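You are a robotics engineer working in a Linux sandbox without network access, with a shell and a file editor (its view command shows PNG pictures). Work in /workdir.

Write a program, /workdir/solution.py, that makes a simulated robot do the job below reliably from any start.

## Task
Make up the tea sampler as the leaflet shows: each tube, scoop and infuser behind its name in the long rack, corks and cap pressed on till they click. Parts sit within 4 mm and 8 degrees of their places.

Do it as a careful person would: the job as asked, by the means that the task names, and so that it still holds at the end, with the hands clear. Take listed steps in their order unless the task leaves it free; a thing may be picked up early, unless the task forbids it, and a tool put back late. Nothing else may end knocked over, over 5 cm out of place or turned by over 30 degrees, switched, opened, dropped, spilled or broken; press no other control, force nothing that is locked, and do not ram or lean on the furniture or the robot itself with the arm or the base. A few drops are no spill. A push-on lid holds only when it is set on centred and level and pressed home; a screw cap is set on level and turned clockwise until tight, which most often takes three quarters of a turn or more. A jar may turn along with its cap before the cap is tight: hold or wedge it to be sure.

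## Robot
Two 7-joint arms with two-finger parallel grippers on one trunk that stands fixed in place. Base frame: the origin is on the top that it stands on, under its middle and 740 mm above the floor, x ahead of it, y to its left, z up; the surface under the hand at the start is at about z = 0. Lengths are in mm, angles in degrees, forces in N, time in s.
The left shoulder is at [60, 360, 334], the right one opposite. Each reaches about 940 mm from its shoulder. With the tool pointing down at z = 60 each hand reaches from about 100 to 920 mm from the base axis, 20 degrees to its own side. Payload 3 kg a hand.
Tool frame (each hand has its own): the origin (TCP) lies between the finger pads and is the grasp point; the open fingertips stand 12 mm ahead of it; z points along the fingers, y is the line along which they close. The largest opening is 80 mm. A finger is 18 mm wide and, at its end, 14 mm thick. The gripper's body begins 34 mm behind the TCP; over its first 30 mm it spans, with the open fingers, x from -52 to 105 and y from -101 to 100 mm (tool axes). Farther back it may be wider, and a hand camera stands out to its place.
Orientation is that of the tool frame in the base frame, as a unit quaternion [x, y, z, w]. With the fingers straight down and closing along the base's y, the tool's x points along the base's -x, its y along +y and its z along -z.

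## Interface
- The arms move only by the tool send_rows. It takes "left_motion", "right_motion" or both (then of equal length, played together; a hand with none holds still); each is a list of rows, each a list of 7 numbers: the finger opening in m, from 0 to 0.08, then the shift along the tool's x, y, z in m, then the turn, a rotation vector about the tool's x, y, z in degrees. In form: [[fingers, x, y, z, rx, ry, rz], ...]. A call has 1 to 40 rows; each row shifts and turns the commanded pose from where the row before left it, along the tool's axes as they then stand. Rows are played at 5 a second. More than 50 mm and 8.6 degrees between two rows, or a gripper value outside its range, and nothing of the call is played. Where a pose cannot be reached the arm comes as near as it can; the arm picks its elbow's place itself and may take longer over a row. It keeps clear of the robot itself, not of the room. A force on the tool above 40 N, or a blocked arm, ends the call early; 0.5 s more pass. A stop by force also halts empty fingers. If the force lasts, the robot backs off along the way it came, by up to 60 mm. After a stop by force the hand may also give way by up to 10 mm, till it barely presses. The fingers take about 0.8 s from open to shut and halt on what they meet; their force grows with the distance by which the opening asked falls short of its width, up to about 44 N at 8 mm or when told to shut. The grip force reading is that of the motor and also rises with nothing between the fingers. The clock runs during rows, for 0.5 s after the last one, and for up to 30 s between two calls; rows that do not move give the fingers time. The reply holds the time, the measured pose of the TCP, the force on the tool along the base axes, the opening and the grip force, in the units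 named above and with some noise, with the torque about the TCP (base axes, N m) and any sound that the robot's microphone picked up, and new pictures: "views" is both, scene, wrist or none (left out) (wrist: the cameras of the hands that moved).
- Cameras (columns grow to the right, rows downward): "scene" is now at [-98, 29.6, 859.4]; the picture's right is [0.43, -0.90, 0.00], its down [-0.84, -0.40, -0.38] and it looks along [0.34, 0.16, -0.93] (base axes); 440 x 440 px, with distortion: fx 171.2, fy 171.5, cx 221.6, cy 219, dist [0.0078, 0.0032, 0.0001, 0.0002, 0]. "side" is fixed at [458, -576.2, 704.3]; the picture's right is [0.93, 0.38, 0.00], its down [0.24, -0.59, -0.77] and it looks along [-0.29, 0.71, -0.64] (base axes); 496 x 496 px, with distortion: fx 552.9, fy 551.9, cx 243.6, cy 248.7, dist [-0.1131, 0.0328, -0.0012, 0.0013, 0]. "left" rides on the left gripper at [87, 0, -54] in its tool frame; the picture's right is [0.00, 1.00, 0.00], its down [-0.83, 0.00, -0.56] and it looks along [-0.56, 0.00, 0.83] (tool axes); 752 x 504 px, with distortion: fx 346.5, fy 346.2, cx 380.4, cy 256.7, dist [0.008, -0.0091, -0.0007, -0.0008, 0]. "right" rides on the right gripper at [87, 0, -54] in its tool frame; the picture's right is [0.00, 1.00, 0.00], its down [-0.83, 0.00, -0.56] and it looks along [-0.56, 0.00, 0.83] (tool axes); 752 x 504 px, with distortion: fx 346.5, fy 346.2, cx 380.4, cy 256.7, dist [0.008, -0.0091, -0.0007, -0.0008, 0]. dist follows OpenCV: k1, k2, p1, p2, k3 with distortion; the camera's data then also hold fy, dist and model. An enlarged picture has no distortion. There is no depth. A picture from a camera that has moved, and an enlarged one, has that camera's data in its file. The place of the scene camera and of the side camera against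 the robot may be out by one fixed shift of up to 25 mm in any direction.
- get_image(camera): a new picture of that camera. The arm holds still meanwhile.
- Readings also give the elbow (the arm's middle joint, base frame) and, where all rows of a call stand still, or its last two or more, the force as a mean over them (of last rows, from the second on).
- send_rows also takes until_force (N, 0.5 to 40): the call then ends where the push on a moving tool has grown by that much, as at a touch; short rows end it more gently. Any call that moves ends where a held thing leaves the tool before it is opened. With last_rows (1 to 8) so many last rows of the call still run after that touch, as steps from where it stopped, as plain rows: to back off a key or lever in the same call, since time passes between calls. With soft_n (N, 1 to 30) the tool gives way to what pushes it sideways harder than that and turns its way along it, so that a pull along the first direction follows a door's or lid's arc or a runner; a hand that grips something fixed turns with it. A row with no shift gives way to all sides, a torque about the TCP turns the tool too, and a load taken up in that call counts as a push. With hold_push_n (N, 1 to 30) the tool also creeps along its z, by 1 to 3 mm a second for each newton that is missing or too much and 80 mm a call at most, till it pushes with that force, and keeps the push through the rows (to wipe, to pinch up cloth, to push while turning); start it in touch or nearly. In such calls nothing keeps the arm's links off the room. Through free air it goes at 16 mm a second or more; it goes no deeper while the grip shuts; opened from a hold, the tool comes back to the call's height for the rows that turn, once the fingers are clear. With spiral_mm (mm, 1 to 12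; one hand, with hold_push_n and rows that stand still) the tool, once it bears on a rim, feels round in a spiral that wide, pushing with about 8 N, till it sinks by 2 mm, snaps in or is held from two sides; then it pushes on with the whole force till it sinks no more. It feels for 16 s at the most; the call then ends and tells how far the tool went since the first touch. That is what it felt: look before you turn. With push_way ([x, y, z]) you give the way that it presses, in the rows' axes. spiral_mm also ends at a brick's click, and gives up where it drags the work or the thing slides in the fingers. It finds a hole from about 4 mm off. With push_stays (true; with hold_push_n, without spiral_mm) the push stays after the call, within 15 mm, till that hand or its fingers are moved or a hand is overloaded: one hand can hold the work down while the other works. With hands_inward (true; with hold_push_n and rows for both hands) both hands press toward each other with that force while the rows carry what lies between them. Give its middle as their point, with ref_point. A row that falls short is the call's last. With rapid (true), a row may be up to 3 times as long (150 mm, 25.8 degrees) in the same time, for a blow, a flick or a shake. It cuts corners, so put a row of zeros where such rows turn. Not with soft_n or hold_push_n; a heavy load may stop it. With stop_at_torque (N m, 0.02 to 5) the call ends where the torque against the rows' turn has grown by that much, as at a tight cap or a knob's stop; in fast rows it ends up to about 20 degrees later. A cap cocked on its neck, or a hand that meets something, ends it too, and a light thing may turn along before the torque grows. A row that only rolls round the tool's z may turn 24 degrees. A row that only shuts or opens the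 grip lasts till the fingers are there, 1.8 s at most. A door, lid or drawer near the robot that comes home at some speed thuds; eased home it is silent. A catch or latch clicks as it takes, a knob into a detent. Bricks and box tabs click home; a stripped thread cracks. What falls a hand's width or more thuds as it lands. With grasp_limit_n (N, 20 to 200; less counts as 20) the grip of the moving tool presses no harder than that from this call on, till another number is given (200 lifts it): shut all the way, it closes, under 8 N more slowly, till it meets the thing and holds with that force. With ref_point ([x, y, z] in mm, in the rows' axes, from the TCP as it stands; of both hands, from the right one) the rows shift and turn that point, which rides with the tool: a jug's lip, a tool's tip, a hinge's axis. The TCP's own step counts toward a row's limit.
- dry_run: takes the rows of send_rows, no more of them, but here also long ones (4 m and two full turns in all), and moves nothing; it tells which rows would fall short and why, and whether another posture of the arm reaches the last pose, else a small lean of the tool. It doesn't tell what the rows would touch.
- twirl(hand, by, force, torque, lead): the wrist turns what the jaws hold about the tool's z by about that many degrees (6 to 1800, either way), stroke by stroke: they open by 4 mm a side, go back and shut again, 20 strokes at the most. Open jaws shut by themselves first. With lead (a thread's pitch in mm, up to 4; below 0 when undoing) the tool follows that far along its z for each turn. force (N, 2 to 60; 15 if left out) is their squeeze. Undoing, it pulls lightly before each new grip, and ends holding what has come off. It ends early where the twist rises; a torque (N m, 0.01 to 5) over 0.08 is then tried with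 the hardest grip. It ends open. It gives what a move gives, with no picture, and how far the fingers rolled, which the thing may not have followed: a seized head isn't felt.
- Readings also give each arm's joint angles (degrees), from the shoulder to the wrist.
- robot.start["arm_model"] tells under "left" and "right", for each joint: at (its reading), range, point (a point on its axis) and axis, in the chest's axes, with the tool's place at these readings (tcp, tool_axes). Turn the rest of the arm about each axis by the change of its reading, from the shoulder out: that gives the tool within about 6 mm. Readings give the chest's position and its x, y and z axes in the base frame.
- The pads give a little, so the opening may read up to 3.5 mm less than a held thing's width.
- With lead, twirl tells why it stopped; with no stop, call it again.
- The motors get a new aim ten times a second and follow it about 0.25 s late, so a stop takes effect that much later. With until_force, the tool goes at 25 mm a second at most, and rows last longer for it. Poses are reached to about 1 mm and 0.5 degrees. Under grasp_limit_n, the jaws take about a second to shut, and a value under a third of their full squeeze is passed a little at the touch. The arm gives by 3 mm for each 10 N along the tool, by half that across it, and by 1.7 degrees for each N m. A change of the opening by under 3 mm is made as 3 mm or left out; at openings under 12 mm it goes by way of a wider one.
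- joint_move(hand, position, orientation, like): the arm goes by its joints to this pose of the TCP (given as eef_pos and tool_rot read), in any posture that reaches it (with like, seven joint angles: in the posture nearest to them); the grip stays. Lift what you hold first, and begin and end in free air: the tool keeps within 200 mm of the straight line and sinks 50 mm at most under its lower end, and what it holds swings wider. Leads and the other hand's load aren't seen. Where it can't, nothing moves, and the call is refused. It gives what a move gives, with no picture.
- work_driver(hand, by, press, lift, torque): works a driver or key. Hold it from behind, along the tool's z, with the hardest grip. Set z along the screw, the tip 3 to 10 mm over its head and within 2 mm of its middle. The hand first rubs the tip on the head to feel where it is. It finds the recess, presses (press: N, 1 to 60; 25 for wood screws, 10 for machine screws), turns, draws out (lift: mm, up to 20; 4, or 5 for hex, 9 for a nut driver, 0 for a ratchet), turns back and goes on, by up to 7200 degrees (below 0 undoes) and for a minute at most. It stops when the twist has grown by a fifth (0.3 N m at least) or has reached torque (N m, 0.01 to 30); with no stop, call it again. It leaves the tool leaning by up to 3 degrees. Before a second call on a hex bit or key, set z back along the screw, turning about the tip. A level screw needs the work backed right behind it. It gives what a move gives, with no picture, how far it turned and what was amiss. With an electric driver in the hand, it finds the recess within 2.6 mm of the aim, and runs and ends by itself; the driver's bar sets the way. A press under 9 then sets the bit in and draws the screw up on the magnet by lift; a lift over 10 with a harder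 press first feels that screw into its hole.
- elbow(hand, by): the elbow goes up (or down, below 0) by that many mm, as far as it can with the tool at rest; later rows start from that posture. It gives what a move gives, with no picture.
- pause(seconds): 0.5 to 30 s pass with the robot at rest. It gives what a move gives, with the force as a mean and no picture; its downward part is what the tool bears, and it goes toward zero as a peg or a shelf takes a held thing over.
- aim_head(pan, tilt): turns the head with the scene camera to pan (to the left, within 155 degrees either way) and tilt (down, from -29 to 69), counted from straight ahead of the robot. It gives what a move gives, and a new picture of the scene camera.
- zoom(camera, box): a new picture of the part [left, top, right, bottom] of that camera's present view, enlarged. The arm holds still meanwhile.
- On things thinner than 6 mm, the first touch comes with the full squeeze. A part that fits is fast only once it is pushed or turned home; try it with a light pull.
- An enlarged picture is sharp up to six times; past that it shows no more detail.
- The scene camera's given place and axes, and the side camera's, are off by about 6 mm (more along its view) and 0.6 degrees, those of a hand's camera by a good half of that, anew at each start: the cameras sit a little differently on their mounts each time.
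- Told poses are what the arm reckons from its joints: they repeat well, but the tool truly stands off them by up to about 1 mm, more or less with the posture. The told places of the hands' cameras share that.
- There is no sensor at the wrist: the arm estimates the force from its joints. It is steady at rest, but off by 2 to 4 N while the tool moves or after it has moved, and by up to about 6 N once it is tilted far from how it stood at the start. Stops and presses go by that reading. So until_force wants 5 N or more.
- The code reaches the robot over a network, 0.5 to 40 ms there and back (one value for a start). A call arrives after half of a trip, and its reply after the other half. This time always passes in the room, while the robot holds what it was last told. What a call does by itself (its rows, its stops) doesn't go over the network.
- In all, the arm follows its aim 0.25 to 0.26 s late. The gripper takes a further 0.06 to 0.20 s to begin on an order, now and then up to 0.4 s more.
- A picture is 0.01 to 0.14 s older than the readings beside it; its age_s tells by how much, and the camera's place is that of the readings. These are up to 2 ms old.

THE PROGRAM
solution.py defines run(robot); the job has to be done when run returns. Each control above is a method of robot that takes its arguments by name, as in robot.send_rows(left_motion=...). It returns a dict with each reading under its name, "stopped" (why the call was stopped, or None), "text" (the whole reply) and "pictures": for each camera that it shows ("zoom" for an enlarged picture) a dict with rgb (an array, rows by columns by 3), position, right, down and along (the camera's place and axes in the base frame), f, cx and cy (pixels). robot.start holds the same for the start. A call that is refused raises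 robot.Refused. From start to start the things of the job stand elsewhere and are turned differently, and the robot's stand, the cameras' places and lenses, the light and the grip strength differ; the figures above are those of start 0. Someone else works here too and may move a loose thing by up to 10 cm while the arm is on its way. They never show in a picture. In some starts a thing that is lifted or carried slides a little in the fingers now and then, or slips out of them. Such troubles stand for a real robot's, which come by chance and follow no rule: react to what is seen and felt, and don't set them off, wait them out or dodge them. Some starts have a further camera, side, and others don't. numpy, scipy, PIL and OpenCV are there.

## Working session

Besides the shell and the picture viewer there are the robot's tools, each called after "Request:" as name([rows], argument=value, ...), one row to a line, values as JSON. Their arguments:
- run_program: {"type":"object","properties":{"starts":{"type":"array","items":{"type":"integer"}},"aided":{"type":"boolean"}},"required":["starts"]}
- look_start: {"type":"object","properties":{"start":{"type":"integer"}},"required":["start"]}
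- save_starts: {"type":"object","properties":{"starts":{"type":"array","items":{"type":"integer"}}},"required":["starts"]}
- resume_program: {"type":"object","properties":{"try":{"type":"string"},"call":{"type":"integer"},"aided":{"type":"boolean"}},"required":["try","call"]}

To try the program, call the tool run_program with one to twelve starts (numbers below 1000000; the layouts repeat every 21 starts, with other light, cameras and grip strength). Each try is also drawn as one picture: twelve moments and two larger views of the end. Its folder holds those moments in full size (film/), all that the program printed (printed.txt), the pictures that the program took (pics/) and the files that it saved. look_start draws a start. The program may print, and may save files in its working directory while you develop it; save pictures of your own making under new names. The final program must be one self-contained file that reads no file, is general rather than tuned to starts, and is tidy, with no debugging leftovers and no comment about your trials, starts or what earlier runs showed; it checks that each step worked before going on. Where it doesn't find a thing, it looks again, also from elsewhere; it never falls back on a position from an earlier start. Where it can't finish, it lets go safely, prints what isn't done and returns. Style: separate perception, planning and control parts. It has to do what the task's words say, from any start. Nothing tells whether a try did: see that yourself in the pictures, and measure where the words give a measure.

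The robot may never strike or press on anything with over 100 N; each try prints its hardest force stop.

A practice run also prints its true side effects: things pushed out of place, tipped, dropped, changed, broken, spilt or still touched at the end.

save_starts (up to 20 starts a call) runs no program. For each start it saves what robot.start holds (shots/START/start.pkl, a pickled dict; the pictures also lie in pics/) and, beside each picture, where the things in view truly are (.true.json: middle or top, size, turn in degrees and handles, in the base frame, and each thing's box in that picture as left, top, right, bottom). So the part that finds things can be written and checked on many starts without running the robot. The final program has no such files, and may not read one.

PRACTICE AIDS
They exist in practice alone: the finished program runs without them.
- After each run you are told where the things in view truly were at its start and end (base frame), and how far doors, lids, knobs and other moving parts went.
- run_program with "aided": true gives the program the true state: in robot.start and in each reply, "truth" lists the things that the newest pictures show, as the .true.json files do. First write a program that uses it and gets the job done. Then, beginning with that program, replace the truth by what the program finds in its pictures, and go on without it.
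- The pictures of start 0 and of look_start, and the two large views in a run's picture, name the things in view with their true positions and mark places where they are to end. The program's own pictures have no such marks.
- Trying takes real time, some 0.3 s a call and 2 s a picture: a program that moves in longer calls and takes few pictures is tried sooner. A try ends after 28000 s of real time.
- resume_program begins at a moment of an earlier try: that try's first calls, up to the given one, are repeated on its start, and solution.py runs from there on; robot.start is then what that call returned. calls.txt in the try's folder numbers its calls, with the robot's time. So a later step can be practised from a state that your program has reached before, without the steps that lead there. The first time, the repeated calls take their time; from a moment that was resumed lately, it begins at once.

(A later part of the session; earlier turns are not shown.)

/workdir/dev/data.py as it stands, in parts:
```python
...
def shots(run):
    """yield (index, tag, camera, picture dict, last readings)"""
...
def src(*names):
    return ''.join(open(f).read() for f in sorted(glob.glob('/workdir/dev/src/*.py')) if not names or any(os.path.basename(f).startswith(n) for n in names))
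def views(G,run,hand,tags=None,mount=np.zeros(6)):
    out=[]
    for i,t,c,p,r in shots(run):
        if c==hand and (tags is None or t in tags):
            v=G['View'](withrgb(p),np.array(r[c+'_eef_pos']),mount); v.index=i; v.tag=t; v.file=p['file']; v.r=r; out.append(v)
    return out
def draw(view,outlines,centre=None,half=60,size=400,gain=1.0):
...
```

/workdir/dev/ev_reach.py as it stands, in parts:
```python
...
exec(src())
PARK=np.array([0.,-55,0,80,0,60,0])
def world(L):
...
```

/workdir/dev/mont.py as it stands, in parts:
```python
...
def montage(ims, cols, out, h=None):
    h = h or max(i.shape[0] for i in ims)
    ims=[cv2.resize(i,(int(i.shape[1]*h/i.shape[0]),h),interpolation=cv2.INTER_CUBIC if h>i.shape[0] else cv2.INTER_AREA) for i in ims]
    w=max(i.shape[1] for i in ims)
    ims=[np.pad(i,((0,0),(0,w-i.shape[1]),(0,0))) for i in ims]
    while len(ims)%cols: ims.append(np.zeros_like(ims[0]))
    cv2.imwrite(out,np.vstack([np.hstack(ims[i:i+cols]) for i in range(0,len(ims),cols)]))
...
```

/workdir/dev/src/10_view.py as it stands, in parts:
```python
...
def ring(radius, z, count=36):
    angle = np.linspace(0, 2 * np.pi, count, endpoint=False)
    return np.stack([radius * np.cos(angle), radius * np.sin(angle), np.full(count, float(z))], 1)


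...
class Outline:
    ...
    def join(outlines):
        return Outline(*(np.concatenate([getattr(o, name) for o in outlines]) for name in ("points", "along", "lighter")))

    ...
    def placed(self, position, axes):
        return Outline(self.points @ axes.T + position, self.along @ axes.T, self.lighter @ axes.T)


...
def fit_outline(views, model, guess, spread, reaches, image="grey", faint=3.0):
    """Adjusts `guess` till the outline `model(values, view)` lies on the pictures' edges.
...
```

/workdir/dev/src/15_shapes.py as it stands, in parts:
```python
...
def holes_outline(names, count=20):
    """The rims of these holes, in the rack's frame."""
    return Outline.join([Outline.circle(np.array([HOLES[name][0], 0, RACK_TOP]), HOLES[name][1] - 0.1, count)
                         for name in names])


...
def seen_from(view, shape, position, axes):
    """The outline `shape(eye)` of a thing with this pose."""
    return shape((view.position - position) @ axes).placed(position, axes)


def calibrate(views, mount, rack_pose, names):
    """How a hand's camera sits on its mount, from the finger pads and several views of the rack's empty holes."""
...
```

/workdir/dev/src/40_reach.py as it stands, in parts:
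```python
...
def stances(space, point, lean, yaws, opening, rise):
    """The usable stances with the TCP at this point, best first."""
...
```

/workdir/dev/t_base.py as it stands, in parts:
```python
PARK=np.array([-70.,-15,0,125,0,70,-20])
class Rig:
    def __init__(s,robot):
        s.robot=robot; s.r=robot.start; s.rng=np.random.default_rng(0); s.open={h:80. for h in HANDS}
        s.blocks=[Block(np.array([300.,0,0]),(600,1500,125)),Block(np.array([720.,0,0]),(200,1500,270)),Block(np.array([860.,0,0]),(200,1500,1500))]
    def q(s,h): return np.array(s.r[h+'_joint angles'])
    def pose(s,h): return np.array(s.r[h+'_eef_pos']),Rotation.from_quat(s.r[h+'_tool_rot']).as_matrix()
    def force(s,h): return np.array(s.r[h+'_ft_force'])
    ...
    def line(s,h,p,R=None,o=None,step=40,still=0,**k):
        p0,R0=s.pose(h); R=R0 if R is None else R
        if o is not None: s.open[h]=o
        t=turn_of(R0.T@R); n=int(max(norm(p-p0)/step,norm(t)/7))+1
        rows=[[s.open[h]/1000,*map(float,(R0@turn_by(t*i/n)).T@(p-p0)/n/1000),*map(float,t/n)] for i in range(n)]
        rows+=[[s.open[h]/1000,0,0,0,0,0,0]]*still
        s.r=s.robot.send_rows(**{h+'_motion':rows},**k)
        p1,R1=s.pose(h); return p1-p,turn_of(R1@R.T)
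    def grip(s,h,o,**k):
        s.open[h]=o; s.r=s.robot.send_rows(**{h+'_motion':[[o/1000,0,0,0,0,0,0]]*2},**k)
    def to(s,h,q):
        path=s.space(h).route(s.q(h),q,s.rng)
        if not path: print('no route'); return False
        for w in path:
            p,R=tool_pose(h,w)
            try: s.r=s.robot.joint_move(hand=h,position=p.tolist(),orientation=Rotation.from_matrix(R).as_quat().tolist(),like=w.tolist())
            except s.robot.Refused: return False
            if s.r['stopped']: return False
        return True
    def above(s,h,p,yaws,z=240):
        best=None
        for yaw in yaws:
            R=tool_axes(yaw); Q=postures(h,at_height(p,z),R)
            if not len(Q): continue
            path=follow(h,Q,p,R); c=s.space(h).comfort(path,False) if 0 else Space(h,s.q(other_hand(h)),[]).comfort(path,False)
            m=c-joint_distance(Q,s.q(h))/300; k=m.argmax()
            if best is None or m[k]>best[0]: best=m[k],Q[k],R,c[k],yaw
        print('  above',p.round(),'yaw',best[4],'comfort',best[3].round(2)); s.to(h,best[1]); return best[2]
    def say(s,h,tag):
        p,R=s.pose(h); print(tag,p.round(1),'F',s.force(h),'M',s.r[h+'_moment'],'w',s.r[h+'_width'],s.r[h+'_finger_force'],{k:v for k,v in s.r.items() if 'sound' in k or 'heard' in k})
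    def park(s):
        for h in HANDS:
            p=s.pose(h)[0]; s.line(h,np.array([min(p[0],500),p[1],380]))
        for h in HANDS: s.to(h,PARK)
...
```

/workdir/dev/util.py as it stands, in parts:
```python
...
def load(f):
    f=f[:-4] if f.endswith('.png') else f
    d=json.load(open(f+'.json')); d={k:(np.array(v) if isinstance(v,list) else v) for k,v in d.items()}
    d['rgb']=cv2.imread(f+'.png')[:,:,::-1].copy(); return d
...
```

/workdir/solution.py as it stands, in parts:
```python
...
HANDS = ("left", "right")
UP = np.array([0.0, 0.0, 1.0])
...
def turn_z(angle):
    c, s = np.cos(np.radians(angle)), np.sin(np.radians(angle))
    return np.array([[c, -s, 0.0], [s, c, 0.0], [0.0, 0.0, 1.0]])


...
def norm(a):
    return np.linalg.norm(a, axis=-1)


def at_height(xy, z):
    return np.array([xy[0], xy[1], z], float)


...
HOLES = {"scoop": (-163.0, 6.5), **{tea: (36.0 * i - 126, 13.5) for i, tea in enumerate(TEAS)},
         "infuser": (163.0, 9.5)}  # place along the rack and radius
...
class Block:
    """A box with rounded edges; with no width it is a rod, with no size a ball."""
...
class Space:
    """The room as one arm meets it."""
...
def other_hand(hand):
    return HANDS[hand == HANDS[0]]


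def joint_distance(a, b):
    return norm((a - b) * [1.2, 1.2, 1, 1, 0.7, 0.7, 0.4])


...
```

View /workdir/v/a.png

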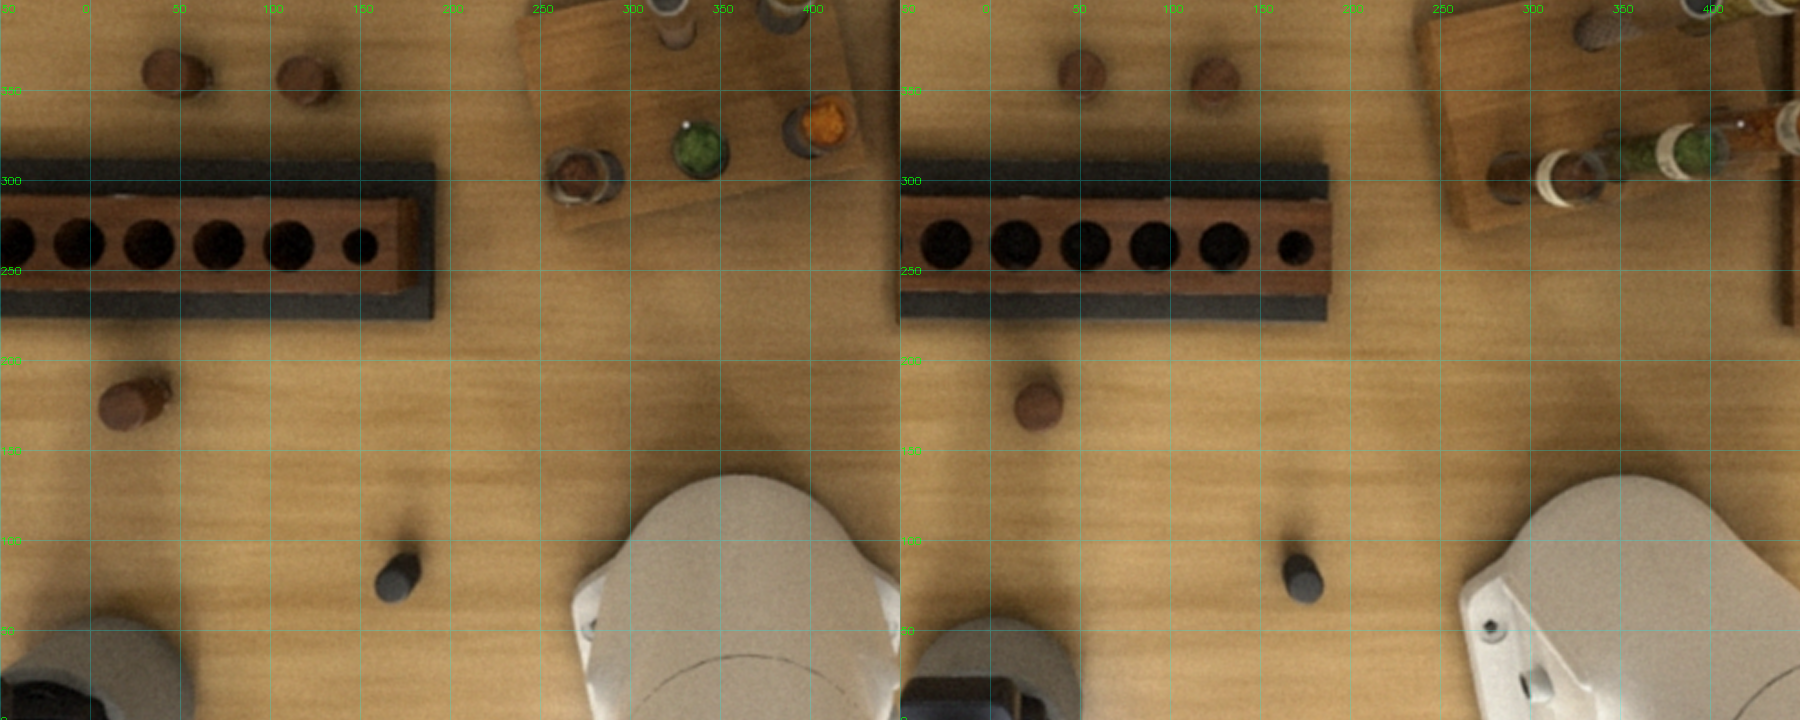

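```bash
cd /workdir; python3 - <<'EOF'
s=open('dev/t_base.py').read()
s=s.replace("PARK=np.array([-70.,-15,0,125,0,70,-20])","PARK=np.array([0.,-55,0,80,0,60,0])")
s=s.replace("        p0,R0=s.pose(h); R=R0 if R is None else R\n","        p0,R0=s.aim[h]; R=R0 if R is None else R\n")
s=s.replace("        p1,R1=s.pose(h); return","        p1,R1=s.pose(h); s.aim[h]=(p1,R1) if s.r['stopped'] or norm(p1-p)>1.5 else (p,R); return")
s=s.replace("s.open={h:80. for h in HANDS}","s.open={h:80. for h in HANDS}; s.aim={h:s.pose(h) for h in HANDS}")
s=s.replace("            if s.r['stopped']: return False\n","            s.aim[h]=(p,R)\n            if s.r['stopped']: return False\n")
a=s.index("    def above"); b=s.index("    def say")
s=s[:a]+'''    def above(s,h,p,yaws,lean=0,o=42,rise=140,B=[]):
        S=stances(Space(h,s.q(other_hand(h)),B+[Block(np.array([300.,0,-50]),(600,1500,50))]),p,lean,yaws,o,rise)
        t=max(S,key=lambda t:t.mark-joint_distance(t.hover,s.q(h))/600)
        ok=s.to(h,t.hover); print('  above',p.round(),'yaw',t.yaw,'mark %.2f'%t.mark,ok,'dq',(s.q(h)-t.hover).round(),'dp',s.pose(h)[0]-s.aim[h][0]); return t.axes
'''+s[b:]
s=s.replace("(600,1500,125)","(600,1500,115)")
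open('dev/t_base.py','w').write(s)
EOF
cat > dev/t1.py <<'EOF'
def run(robot):
    g=Rig(robot); T=robot.start['truth']; th=lambda n:[t for t in T if n in t['name']]
    rack=th('rack')[0]; c=np.array(rack['centre']); ry=rack['yaw']
    hole=lambda n: at_height(c,0)+turn_z(ry)@[HOLES[n][0],0,0]
    Y=np.arange(-180,180,15.); YR=[60,75,90,105,120,-60,-75,-90,-105,-120]
    B=[Can(np.array(t['centre']),0,t['foot_top_z'][1],13.5) for t in T if 'rack' not in t['name']]
    def pick(h,p,tag,yaws=Y,lean=0,o=42):
        R=g.above(h,p,yaws,lean,B=[b for b in B if norm(b.centre[:2]-p[:2])>5]); robot.tag=tag+' pre'
        g.line(h,p+70*UP,R,o=o,views='wrist'); e=g.line(h,p+25*UP,R,views='wrist'); e=g.line(h,p,R,step=15,views='wrist'); print(tag,'err',*e)
        robot.tag=tag+' held'; g.grip(h,0,views='wrist'); g.say(h,' grip'); g.line(h,p+140*UP,R,step=25,views='wrist'); robot.tag=tag+' place'
    def tol(h,H,R,z0,ds):
        for d in ds:
            P=H+[*d,0]
            e=g.line(h,at_height(P,z0+4),R,still=2); f0=g.force(h)
            e2=g.line(h,at_height(P,z0-12),R,step=3,until_force=8)
            print(d,'pre',e[0],'post',e2[0],e2[1],g.force(h)-f0,g.r['stopped'] is not None)
            g.line(h,at_height(g.aim[h][0],z0+4),step=10)
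    def put(h,H,R,z,o=36):
        g.line(h,at_height(H,z+40),R,still=2)
        g.line(h,at_height(H,z-5),R,step=4,until_force=8,views='wrist'); g.say(h,' bottom')
        g.grip(h,o,views='wrist'); g.line(h,at_height(g.aim[h][0],z+60),R,views='wrist'); g.line(h,at_height(H,z+140),R,views='wrist')
    g.park(); h='left'
    pick(h,at_height(th('mint')[0]['centre'],96),'mint')
    H=hole('mint'); R=g.above(h,at_height(H,96),YR,o=32)
    g.line(h,at_height(H,170),R,views='wrist'); g.line(h,at_height(H,140),R,views='wrist',still=2); g.say(h,'over')
    tol(h,H,R,132,([0,0],[1,0],[2,0],[3,0],[-1,0],[-2,0],[-3,0],[0,1],[0,2],[0,3],[0,-1],[0,-2],[0,-3]))
    put(h,H,R,96); print(g.r['text'][-300:])
    pick(h,at_height(th('lavender')[0]['centre'],96),'lav',lean=40)
    H2=hole('lavender'); R=g.above(h,at_height(H2,96),[60,75,90,105,120],lean=40,o=32)
    g.line(h,at_height(H2,170),R,views='wrist'); g.line(h,at_height(H2,140),R,views='wrist',still=2)
    tol(h,H2,R,132,([0,0],[2,0],[-2,0],[0,2],[0,-2]))
    put(h,H2,R,96); g.to(h,PARK); h='right'
    pick(h,at_height([146,147],20),'cork')
    R=g.above(h,at_height(H,115),YR,o=32)
    g.line(h,at_height(H,160),R,views='wrist'); g.line(h,at_height(H,132),R,still=2,views='wrist')
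    for z in np.arange(126,102,-1.5):
        g.line(h,at_height(H,z),R,still=2); print('z%.1f'%z,g.pose(h)[0],g.force(h),[k for k in g.r if 'right' not in k and 'left' not in k][3:] if z==126 else '')
        if g.r['stopped'] or 'click' in g.r['text']: print(g.r['text'][-200:],[(k,v) for k,v in g.r.items() if 'click' in str(v) and k!='text'])
        if g.r['stopped'] or g.force(h)[2]>30: break
    g.line(h,g.aim[h][0],R,views='wrist'); g.grip(h,36,views='wrist')
    g.line(h,at_height(H,160),R,views='wrist'); g.line(h,at_height(H,250),R,views='wrist')
EOF
cat dev/src/*.py dev/t_base.py dev/t1.py dev/log.py > solution.py
```

```text
(no output)
```

Request:
run_program(starts=[1], aided=true)

```text
start 1: the program ran to its end; ended at 158 s after 116 calls; force stops 0; side effects: none; picture: runs/008_start1/film.png
truly, at the start (base frame, mm): sampler rack middle [266.0, 0.0, 21.0], turned -90.0 degrees; mint tube middle [314.0, -340.0, 56.0], turned -103.0 degrees; rose tube middle [309.0, 265.0, 56.0], turned -89.0 degrees; chamomile tube middle [392.0, -382.0, 56.0], turned -79.0 degrees; lavender tube middle [330.0, 379.0, 56.0], turned -115.0 degrees; marigold tube middle [326.0, -397.0, 56.0], turned -55.0 degrees; cornflower tube middle [397.0, 367.0, 56.0], turned -91.0 degrees; rosehip tube middle [320.0, 322.0, 56.0], turned -104.0 degrees; cinnamon tube middle [302.0, -283.0, 56.0], turned -94.0 degrees; tea scoop middle [387.0, 310.0, 60.0], turned -101.0 degrees; stick infuser middle [380.0, -326.0, 56.0], turned -78.0 degrees; cork stopper middle [227.0, 302.0, 14.0], turned -173.0 degrees; cork stopper middle [467.0, 384.0, 14.0], turned 87.0 degrees; cork stopper middle [394.0, 151.0, 14.0], turned -130.0 degrees; cork stopper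 middle [80.0, 136.0, 14.0], turned 129.0 degrees; cork stopper middle [146.0, 147.0, 14.0], turned 110.0 degrees
truly, at the end (base frame, mm): sampler rack middle [266.0, 0.0, 21.0], turned -90.0 degrees; mint tube middle [267.0, 127.0, 62.0], turned -78.0 degrees; rose tube middle [309.0, 265.0, 56.0], turned -89.0 degrees; chamomile tube middle [392.0, -382.0, 56.0], turned -79.0 degrees; lavender tube middle [331.0, 378.0, 56.0], turned -119.0 degrees; marigold tube middle [326.0, -397.0, 56.0], turned -55.0 degrees; cornflower tube middle [397.0, 367.0, 56.0], turned -91.0 degrees; rosehip tube middle [320.0, 322.0, 56.0], turned -104.0 degrees; cinnamon tube middle [302.0, -283.0, 56.0], turned -94.0 degrees; tea scoop middle [387.0, 310.0, 60.0], turned -101.0 degrees; stick infuser middle [380.0, -326.0, 56.0], turned -78.0 degrees; cork stopper middle [227.0, 302.0, 14.0], turned -173.0 degrees; cork stopper middle [467.0, 384.0, 14.0], turned 87.0 degrees; cork stopper middle [394.0, 151.0, 14.0], turned -130.0 degrees; cork stopper middle [80.0, 136.0, 14.0], turned 129.0 degrees; cork stopper middle [267.0, 127.0, 114.0], turned 80.0 degrees
sked; the commanded pose now lies on the row's line, as far along as the tool got
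[0, -3] pre [0.4 0.4 0.1] post [ 0.   0.3 10.6] [ 0.   0.  -0.1] [ 0.6 -0.6  2.7] True
   stopped 58 send_rows stopped in row 5 (left hand): the force on the tool changed by as much as was asked; the commanded pose now lies on the row's line, as far along as the tool got
 bottom [266.9 126.2 127.3] F [ 1.9  1.8 -0.1] M [-0.03, 0.22, -0.13] w 25.6 33.0 {}
_force: 0.1
right_joint angles: [-0.1, -55.0, 0.0, 80.2, 0.2, 60.1, 0.0]
right_elbow: [-152.2, -358.8, 583.0]
left joints allow a turn about the tool's z of: [240.0, -180.0]
chest position: [-0.0, 0.0, 334.1]
chest axes: [[1.0, 0.0, 0.0], [0.0, 1.0, 0.0], [0.0, 0.0, 1.0]]
head pan, tilt: [0.6, 66.4]
  above [330. 379.  96.] yaw -105.0 mark 1.00 True dq [-1. -2.  1. -0.  1.  2. -1.] dp [ 0.4  0.5 -0.2]
lav err [0.1 0.  0.6] [ 0.14  0.03 -0.07]
 grip [329.9 378.9  96.2] F [ 1.8 -0.7  1. ] M [-0.19, 0.36, -0.02] w 26.0 32.7 {}
   stopped 68 send_rows stopped in row 4 (left hand): the held thing left the tool; the commanded pose is now the measured one
  above [266.  18.  96.] yaw 120 mark 1.00 True dq [ 5. -1. -6. -0.  1.  0. -1.] dp [ 0.31 -0.2  -0.5 ]
[0, 0] pre [0.1 0.3 0.7] post [ 0.  -0.1  0.2] [ 0.08 -0.    0.25] [0.2 0.  0.2] False
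[2, 0] pre [0.4 0.4 0. ] post [0.  0.  0.2] [ 0.12 -0.02  0.35] [0.7 1.1 2.4] False
[-2, 0] pre [0.4 0.1 0.2] post [0.3 0.1 0.8] [ 0.12 -0.02  0.35] [-0.3 -0.6 -0.1] False
[0, 2] pre [ 0.2 -0.2  0.2] post [-0.2 -0.3  0.8] [ 0.12 -0.02  0.35] [-0.1  0.4  2.6] False
[0, -2] pre [ 0.5 -0.2  0. ] post [ 0.2 -0.5  0.9] [ 0.08 -0.    0.25] [ 0.6 -0.1  1.2] False
 bottom [266.4  18.   91.8] F [0.6 1.7 0.6] M [-0.34, 0.07, 0.04] w 0.0 25.0 {}
  above [146. 147.  20.] yaw 90.0 mark 1.00 True dq [ 0.  0. -0. -0. -1. -0.  1.] dp [ 0.2   0.01 -0.91]
cork err [-0.3 -1.   1.3] [-0.16  0.   -0.16]
 grip [145.7 146.2  21. ] F [-2.  -1.2  0.5] M [0.3, -0.2, 0.09] w 26.2 33.1 {}
  above [266. 126. 115.] yaw 60 mark 1.00 True dq [-2.  0.  2. -0. -0. -0. -0.] dp [ 0.89 -0.19  0.3 ]
z126.0 [266.3 126.2 126.4] [-0.9  1.9  0. ] ['chest position', 'chest axes', 'head pan, tilt', 'truth', 'pictures']
z124.5 [266.4 126.  124.6] [-0.4  0.7  0. ] 
z123.0 [266.7 126.2 124.2] [0.6 0.4 2.5] 
z121.5 [267.  126.4 124. ] [-0.2 -0.9  5.1] 
z120.0 [265.7 126.5 122.1] [0.3 1.  9.9] 
z118.5 [265.8 127.  121.8] [-1.1  0.2 20.2] 
z117.0 [266.4 127.3 120.9] [-0.8 -1.7 26.1] 
z115.5 [266.8 126.8 117.5] [-1.8  0.4 30.7] 
real 225 cpu 5
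```

```bash
cd /workdir; cut -c1-200 runs/008_start1/printed.txt | head -70
```

```text
  above [ 314. -340.   96.] yaw -90.0 mark 1.00 True dq [ 2. -1. -3.  0.  2. -0. -1.] dp [-0.3   0.09  0.  ]
mint err [-0.1  0.1  0.1] [ 0.16  0.   -0.  ]
 grip [ 314.  -339.9   96.3] F [0.  1.2 2.5] M [-0.24, 0.0, 0.1] w 25.7 33.2 {}
  above [266. 126.  96.] yaw -60 mark 0.56 True dq [ 2.  4. -2.  0. -3. -3.  2.] dp [ 0.3  -0.09  0.41]
over [266.2 126.1 140. ] F [0.1 0.8 1.4] M [-0.15, 0.14, 0.07] w 25.7 33.5 {}
   stopped 19 send_rows stopped in row 6 (left hand): the force on the tool changed by as much as was asked; the commanded pose now lies on the row's line, as far along as the tool got
[0, 0] pre [0.3 0.1 0.3] post [1.4 0.8 7.6] [ 0.1  -0.06 -0.  ] [ 1.1  0.2 -0.8] True
   stopped 22 send_rows stopped in row 5 (left hand): the force on the tool changed by as much as was asked; the commanded pose now lies on the row's line, as far along as the tool got
[1, 0] pre [-1.2 -1.   0. ] post [-0.1  0.7  7.7] [ 0.2  -0.11 -0.  ] [1.5 1.1 1.8] True
[2, 0] pre [-0.3 -1.3 -1. ] post [-0.2  0.5  0.4] [ 0.21  0.14 -0.1 ] [2.1 0.8 1.2] False
[3, 0] pre [-0.1  0.3  0.8] post [-0.1  0.5  0.7] [ 0.06  0.1  -0.1 ] [0.6 0.  2. ] False
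   stopped 31 send_rows stopped in row 5 (left hand): the force on the tool changed by as much as was asked; the commanded pose now lies on the row's line, as far along as the tool got
[-1, 0] pre [0.7 0.6 0.3] post [1.6 0.8 8.1] [ 0.14 -0.21 -0.  ] [0.7 0.2 1.9] True
   stopped 34 send_rows stopped in row 4 (left hand): the force on the tool changed by as much as was asked; the commanded pose now lies on the row's line, as far along as the tool got
[-2, 0] pre [ 0.9  0.4 -0.3] post [ 0.2  0.  10.7] [ 0.2  -0.11 -0.1 ] [-0.5  1.5  2.6] True
   stopped 37 send_rows stopped in row 4 (left hand): the force on the tool changed by as much as was asked; the commanded pose now lies on the row's line, as far along as the tool got
[-3, 0] pre [0.3 0.1 0.1] post [ 0.4  0.  10.6] [-0.21 -0.14 -0.1 ] [-0.5 -0.7  0.9] True
   stopped 40 send_rows stopped in row 5 (left hand): the force on the tool changed by as much as was asked; the commanded pose now lies on the row's line, as far along as the tool got
[0, 1] pre [-0.3 -0.1 -0.2] post [0.7 0.3 8.4] [-0.26  0.02  0.51] [1.8 0.1 1.8] True
   stopped 43 send_rows stopped in row 5 (left hand): the force on the tool changed by as much as was asked; the commanded pose now lies on the row's line, as far along as the tool got
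[0, 2] pre [-0.5 -0.1 -0.6] post [ 0.4 -0.3  8.4] [ 0.2  -0.11 -0.  ] [2.3 0.8 0.2] True
[0, 3] pre [0.5 0.5 0. ] post [ 1.1 -0.6  0.3] [-0.17 -0.3  -0.1 ] [ 1.7 -3.7  2. ] False
   stopped 49 send_rows stopped in row 5 (left hand): the force on the tool changed by as much as was asked; the commanded pose now lies on the row's line, as far along as the tool got
[0, -1] pre [ 0.5  0.8 -0.3] post [1.3 0.8 8. ] [ 0.51 -0.03 -0.1 ] [ 0.4 -0.8  1.7] True
   stopped 52 send_rows stopped in row 4 (left hand): the force on the tool changed by as much as was asked; the commanded pose now lies on the row's line, as far along as the tool got
[0, -2] pre [-0.7 -0.6 -0.1] post [-0.8 -0.7 10.5] [-0.57 -0.07 -0.1 ] [-0.7 -1.3  1.7] True
   stopped 55 send_rows stopped in row 4 (left hand): the force on the tool changed by as much as was asked; the commanded pose now lies on the row's line, as far along as the tool got
[0, -3] pre [0.4 0.4 0.1] post [ 0.   0.3 10.6] [ 0.   0.  -0.1] [ 0.6 -0.6  2.7] True
   stopped 58 send_rows stopped in row 5 (left hand): the force on the tool changed by as much as was asked; the commanded pose now lies on the row's line, as far along as the tool got
 bottom [266.9 126.2 127.3] F [ 1.9  1.8 -0.1] M [-0.03, 0.22, -0.13] w 25.6 33.0 {}
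_force: 0.1
right_joint angles: [-0.1, -55.0, 0.0, 80.2, 0.2, 60.1, 0.0]
right_elbow: [-152.2, -358.8, 583.0]
left joints allow a turn about the tool's z of: [240.0, -180.0]
chest position: [-0.0, 0.0, 334.1]
chest axes: [[1.0, 0.0, 0.0], [0.0, 1.0, 0.0], [0.0, 0.0, 1.0]]
head pan, tilt: [0.6, 66.4]
  above [330. 379.  96.] yaw -105.0 mark 1.00 True dq [-1. -2.  1. -0.  1.  2. -1.] dp [ 0.4  0.5 -0.2]
lav err [0.1 0.  0.6] [ 0.14  0.03 -0.07]
 grip [329.9 378.9  96.2] F [ 1.8 -0.7  1. ] M [-0.19, 0.36, -0.02] w 26.0 32.7 {}
   stopped 68 send_rows stopped in row 4 (left hand): the held thing left the tool; the commanded pose is now the measured one
  above [266.  18.  96.] yaw 120 mark 1.00 True dq [ 5. -1. -6. -0.  1.  0. -1.] dp [ 0.31 -0.2  -0.5 ]
[0, 0] pre [0.1 0.3 0.7] post [ 0.  -0.1  0.2] [ 0.08 -0.    0.25] [0.2 0.  0.2] False
[2, 0] pre [0.4 0.4 0. ] post [0.  0.  0.2] [ 0.12 -0.02  0.35] [0.7 1.1 2.4] False
[-2, 0] pre [0.4 0.1 0.2] post [0.3 0.1 0.8] [ 0.12 -0.02  0.35] [-0.3 -0.6 -0.1] False
[0, 2] pre [ 0.2 -0.2  0.2] post [-0.2 -0.3  0.8] [ 0.12 -0.02  0.35] [-0.1  0.4  2.6] False
[0, -2] pre [ 0.5 -0.2  0. ] post [ 0.2 -0.5  0.9] [ 0.08 -0.    0.25] [ 0.6 -0.1  1.2] False
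 bottom [266.4  18.   91.8] F [0.6 1.7 0.6] M [-0.34, 0.07, 0.04] w 0.0 25.0 {}
  above [146. 147.  20.] yaw 90.0 mark 1.00 True dq [ 0.  0. -0. -0. -1. -0.  1.] dp [ 0.2   0.01 -0.91]
cork err [-0.3 -1.   1.3] [-0.16  0.   -0.16]
 grip [145.7 146.2  21. ] F [-2.  -1.2  0.5] M [0.3, -0.2, 0.09] w 26.2 33.1 {}
  above [266. 126. 115.] yaw 60 mark 1.00 True dq [-2.  0.  2. -0. -0. -0. -0.] dp [ 0.89 -0.19  0.3 ]
z126.0 [266.3 126.2 126.4] [-0.9  1.9  0. ] ['chest position', 'chest axes', 'head pan, tilt', 'truth', 'pictures']
z124.5 [266.4 126.  124.6] [-0.4  0.7  0. ] 
z123.0 [266.7 126.2 124.2] [0.6 0.4 2.5] 
z121.5 [267.  126.4 124. ] [-0.2 -0.9  5.1] 
z120.0 [265.7 126.5 122.1] [0.3 1.  9.9] 
z118.5 [265.8 127.  121.8] [-1.1  0.2 20.2] 
z117.0 [266.4 127.3 120.9] [-0.8 -1.7 26.1] 
z115.5 [266.8 126.8 117.5] [-1.8  0.4 30.7] 
real 225 cpu 5
```

```bash
cd /workdir; cat > dev/show.py <<'EOF'
import sys; sys.path.insert(0,'/workdir/dev')
from data import *; from mont import montage
run=sys.argv[1]; S=shots(run)
if len(sys.argv)==2: print(' '.join('%d:%s'%(i,t) for i,t,c,p,r in S))
else:
    ids=list(map(int,sys.argv[2].split(','))); box=list(map(int,sys.argv[3].split(','))) if len(sys.argv)>3 else [0,0,752,504]
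    cols=int(sys.argv[4]) if len(sys.argv)>4 else 3; h=int(sys.argv[5]) if len(sys.argv)>5 else 360
    ims=[]
    for i,t,c,p,r in S:
        if i in ids:
            im=cv2.imread(p['file'])[box[1]:box[3],box[0]:box[2]]; im=cv2.resize(im,None,fx=h/im.shape[0],fy=h/im.shape[0],interpolation=cv2.INTER_CUBIC); cv2.putText(im,'%d %s'%(i,t),(5,15),0,.5,(0,255,0),1); ims.append(im)
    montage(ims,cols,'/workdir/v/a.png')
EOF
python3 dev/show.py runs/008_start1; python3 dev/show.py runs/008_start1 10,11,12,13,16,17,65,66,67,68 230,100,530,504 5 460
```

```text
0:None 0:None 0:None 0:None 9:mint pre 10:mint pre 11:mint pre 12:mint held 13:mint held 16:mint place 17:mint place 58:mint place 59:mint place 60:mint place 61:mint place 64:lav pre 65:lav pre 66:lav pre 67:lav held 68:lav held 71:lav place 72:lav place 89:lav place 90:lav place 91:lav place 92:lav place 97:cork pre 98:cork pre 99:cork pre 100:cork held 101:cork held 103:cork place 104:cork place 113:cork place 114:cork place 115:cork place 116:cork place
```

View /workdir/v/a.png

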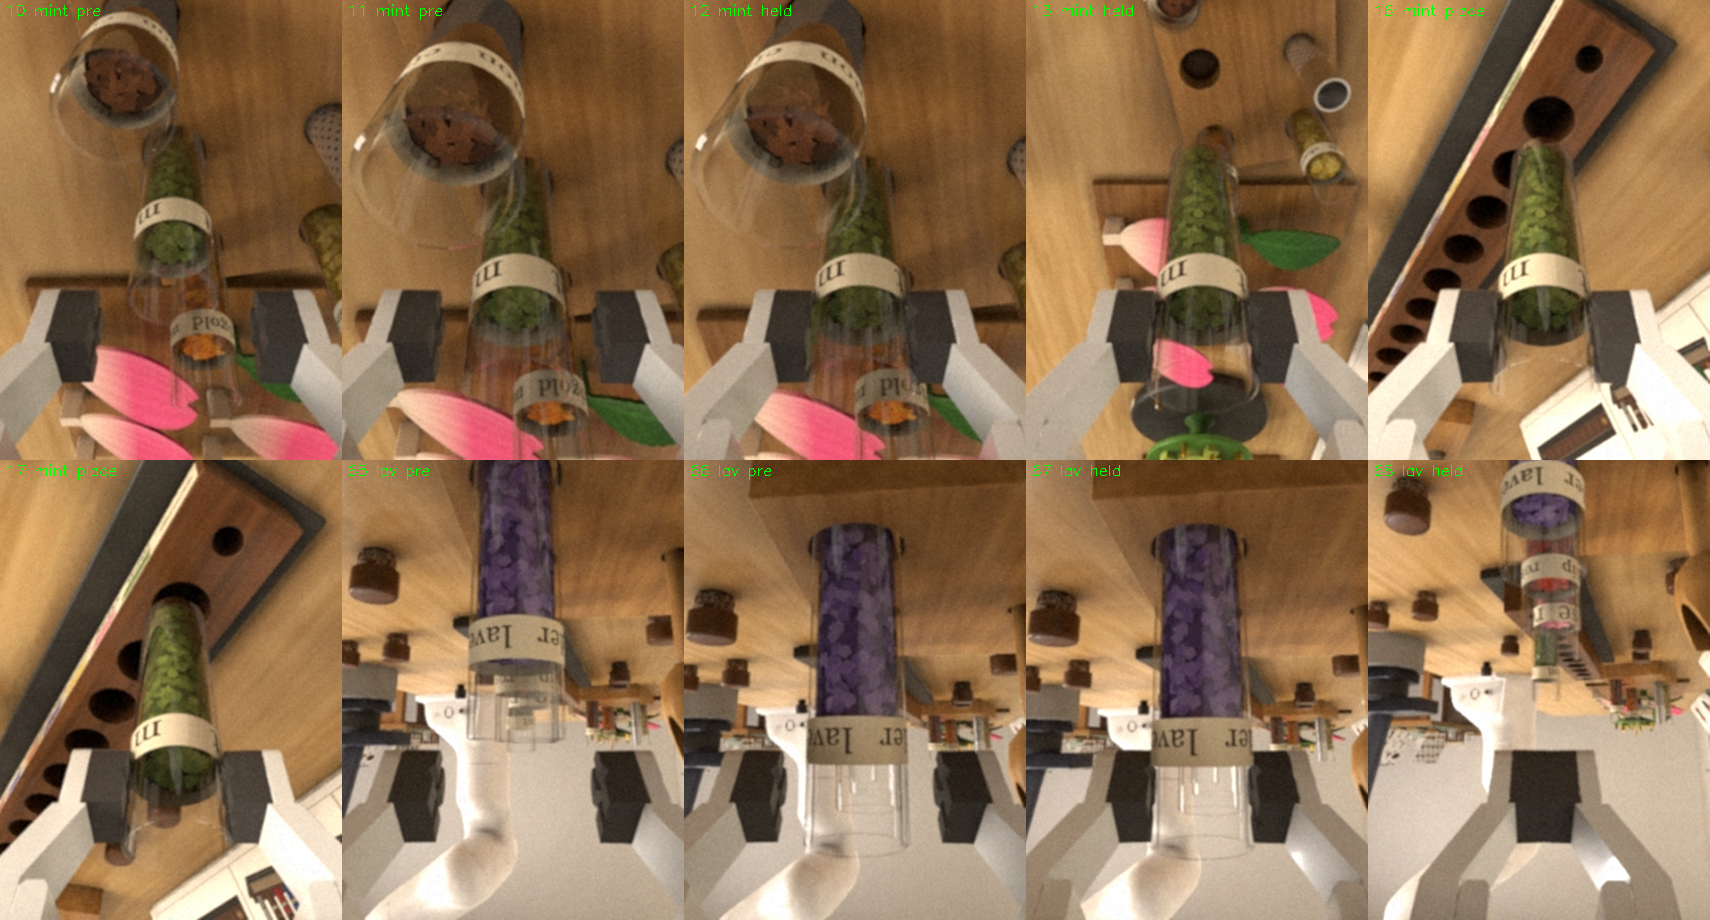

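```bash
cd /workdir; cat > dev/an1.py <<'EOF'
import sys; sys.path.insert(0,'dev')
from data import *; from mont import montage
exec(src()); np.set_printoptions(precision=2,suppress=True,linewidth=200)
M={}
for h in HANDS:
    V=views(globals(),'runs/006_start1',h,['calib']); f=calibrate(V,np.zeros(6),[266,0,-90],list(HOLES)); M[h]=f.values[:6]; print(h,f.values[:9],f.support)
pickle.dump(M,open('dev/m1.pkl','wb'))
V={v.index:v for v in views(globals(),'runs/008_start1','left',None,M['left'])}
ims=[]
for i,g in ((9,[314,-340,6]),(10,[314,-340,6]),(11,[314,-340,6]),(12,[314,-340,6]),(13,None),(16,None),(17,None),(58,None),(59,[266,126,12]),(60,[266,126,12]),(64,[330,379,6]),(65,[330,379,6]),(66,[330,379,6]),(67,[330,379,6])):
    v=V[i]; g=v.tcp-90.3*UP if g is None else np.array(g,float)
    model=lambda x,view: seen_from(view,band_outline,x,np.eye(3))
    f=fit_outline([v],model,g,[3,3,3],(8,4,2,2),image='white'); print(i,v.tag,'tcp',v.tcp,'fit',f.values,'d',f.values-g,'%.2f'%f.support)
    o=model(f.values,v); ims.append(draw(v,[o,f.values+ring(13,0,24),f.values+ring(13,100,24)],f.values+50*UP,half=110,size=360))
montage(ims[:3]+ims[5:10]+ims[10:12],5,'v/a.png')
for i in (16,17,58,60,61):
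    v=V[i]; holes=holes_outline(list(HOLES)[:5]); f=fit_outline([v],lambda x,view:holes.placed(at_height(x,0),turn_z(x[2])),[266,0,-90],[3,3,.05],(6,3,2,2)); print(i,'rack',f.values,f.support)
EOF
python3 dev/an1.py
```

```text
left [ -0.95  -0.9   -7.    -0.33  -0.22  -0.2  267.25   1.3  -90.38] 0.9830508474576272
right [  0.84   0.86   7.71  -0.04  -0.08  -0.05 266.42   0.25 -90.51] 0.9868173258003766
9 mint pre tcp [ 314.3 -339.8  165.7] fit [ 313.39 -341.52    8.09] d [-0.61 -1.52  2.09] 0.80
10 mint pre tcp [ 314.3 -340.2  121.3] fit [ 313.5  -341.72    8.7 ] d [-0.5  -1.72  2.7 ] 0.91
11 mint pre tcp [ 313.9 -339.9   96.1] fit [ 313.7  -341.12    4.27] d [-0.3  -1.12 -1.73] 0.33
12 mint held tcp [ 314.  -339.9   96.3] fit [ 314.01 -340.9     3.63] d [ 0.01 -0.9  -2.37] 0.28
13 mint held tcp [ 314.1 -339.4  236.2] fit [ 314.05 -339.63  145.27] d [-0.05 -0.23 -0.63] 0.22
16 mint place tcp [266.2 125.8 169.6] fit [266.16 126.11  79.11] d [-0.04  0.31 -0.19] 0.26
17 mint place tcp [266.2 126.1 140. ] fit [266.11 126.51  49.66] d [-0.09  0.41 -0.04] 0.33
58 mint place tcp [266.9 126.2 127.3] fit [267.31 126.1   36.41] d [ 0.41 -0.1  -0.59] 0.28
59 mint place tcp [266.1 126.1 127.4] fit [268.51 126.11  13.99] d [2.51 0.11 1.99] 0.78
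60 mint place tcp [266.2 126.3 156.4] fit [268.04 126.77  14.61] d [2.04 0.77 2.61] 0.87
64 lav pre tcp [329.8 378.7 166.1] fit [329.1  377.34   6.74] d [-0.9  -1.66  0.74] 0.83
65 lav pre tcp [330.  378.9 121.5] fit [329.7  379.96   5.52] d [-0.3   0.96 -0.48] 0.28
66 lav pre tcp [330.1 379.   96.6] fit [330.84 380.17   5.33] d [ 0.84  1.17 -0.67] 0.24
67 lav held tcp [329.9 378.9  96.2] fit [330.88 379.2    5.16] d [ 0.88  0.2  -0.84] 0.24
16 rack [268.23   0.98 -90.01] 0.86
17 rack [267.97   1.59 -90.01] 0.74
58 rack [267.69   1.73 -90.01] 0.64
60 rack [267.45   1.48 -90.  ] 0.69
61 rack [267.65   1.1  -90.01] 0.72
```

View /workdir/v/a.png

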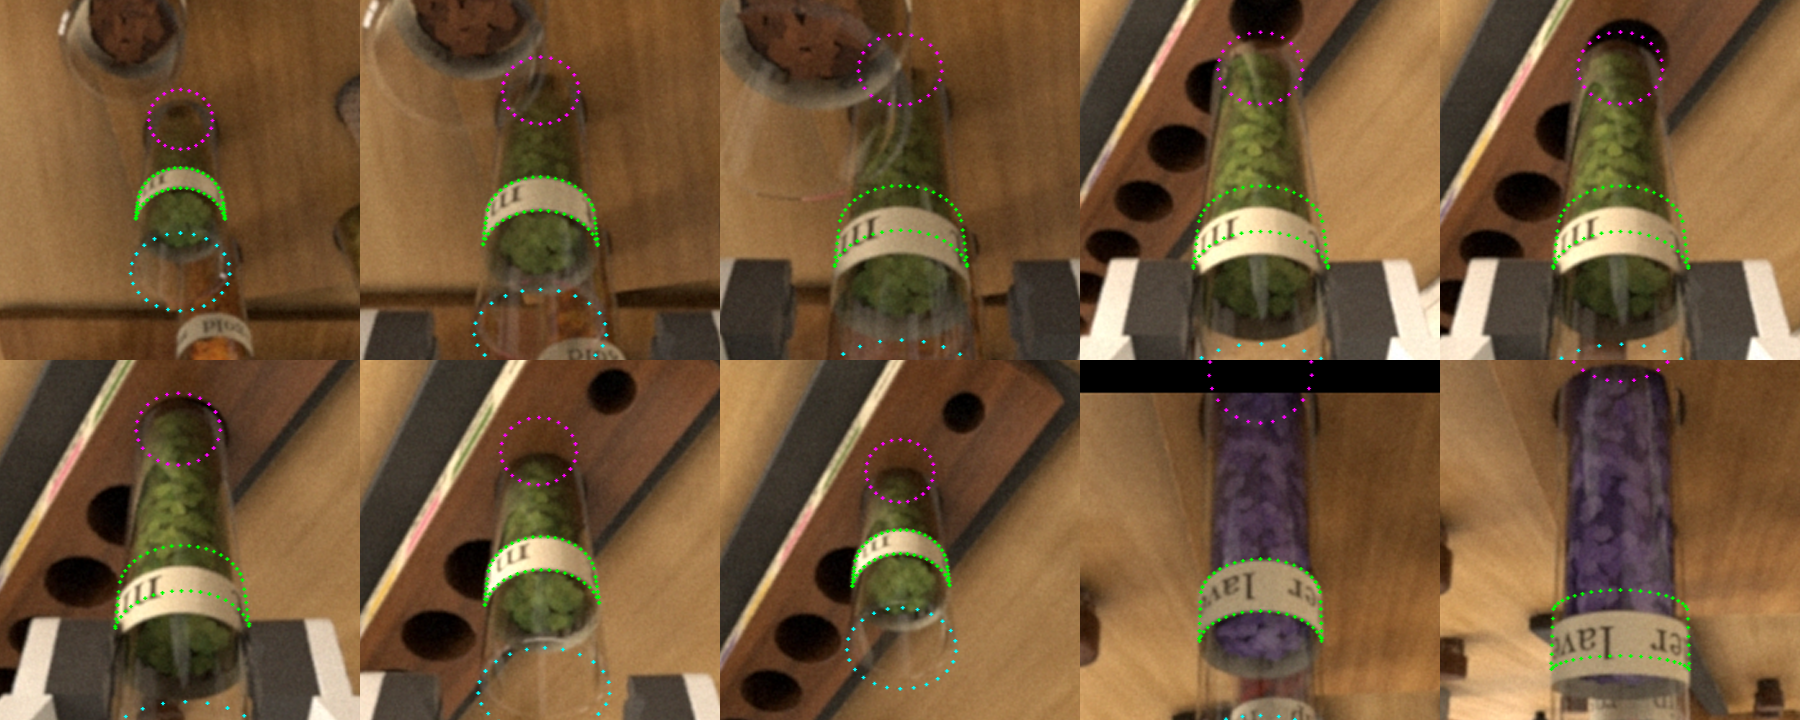

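```bash
cd /workdir; cat > dev/an2.py <<'EOF'
import sys; sys.path.insert(0,'dev')
from data import *; from mont import montage
exec(src()); np.set_printoptions(precision=2,suppress=True,linewidth=200)
M=pickle.load(open('dev/m1.pkl','rb'))
V={v.index:v for v in views(globals(),'runs/008_start1','left',None,M['left'])}
def model(x,view):
    global BAND_RADIUS,BAND_LOW,BAND_HIGH
    BAND_RADIUS,BAND_LOW,BAND_HIGH=x[2:5]
    return seen_from(view,band_outline,at_height(x,z0),np.eye(3))
for ids,g,z0 in (((9,10,11),[314,-341],6),((64,65,66),[330,379],6),((59,60,61),[268,127],12)):
    f=fit_outline([V[i] for i in ids],model,[*g,13.3,69.5,81.5],[3,3,1,3,3],(10,6,4,2,2),image='white'); print(f.values,f.support)
EOF
python3 dev/an2.py; python3 dev/show.py runs/008_start1 99,100,103,104,113,114,115,116 230,100,530,504 4 460
```

```text
[ 313.57 -339.91   13.24   71.25   82.72] 0.8950617283950617
[329.81 380.34  13.24  69.55  80.79] 0.6790123456790124
[268.12 126.77  13.57  69.48  81.21] 0.8703703703703703
```

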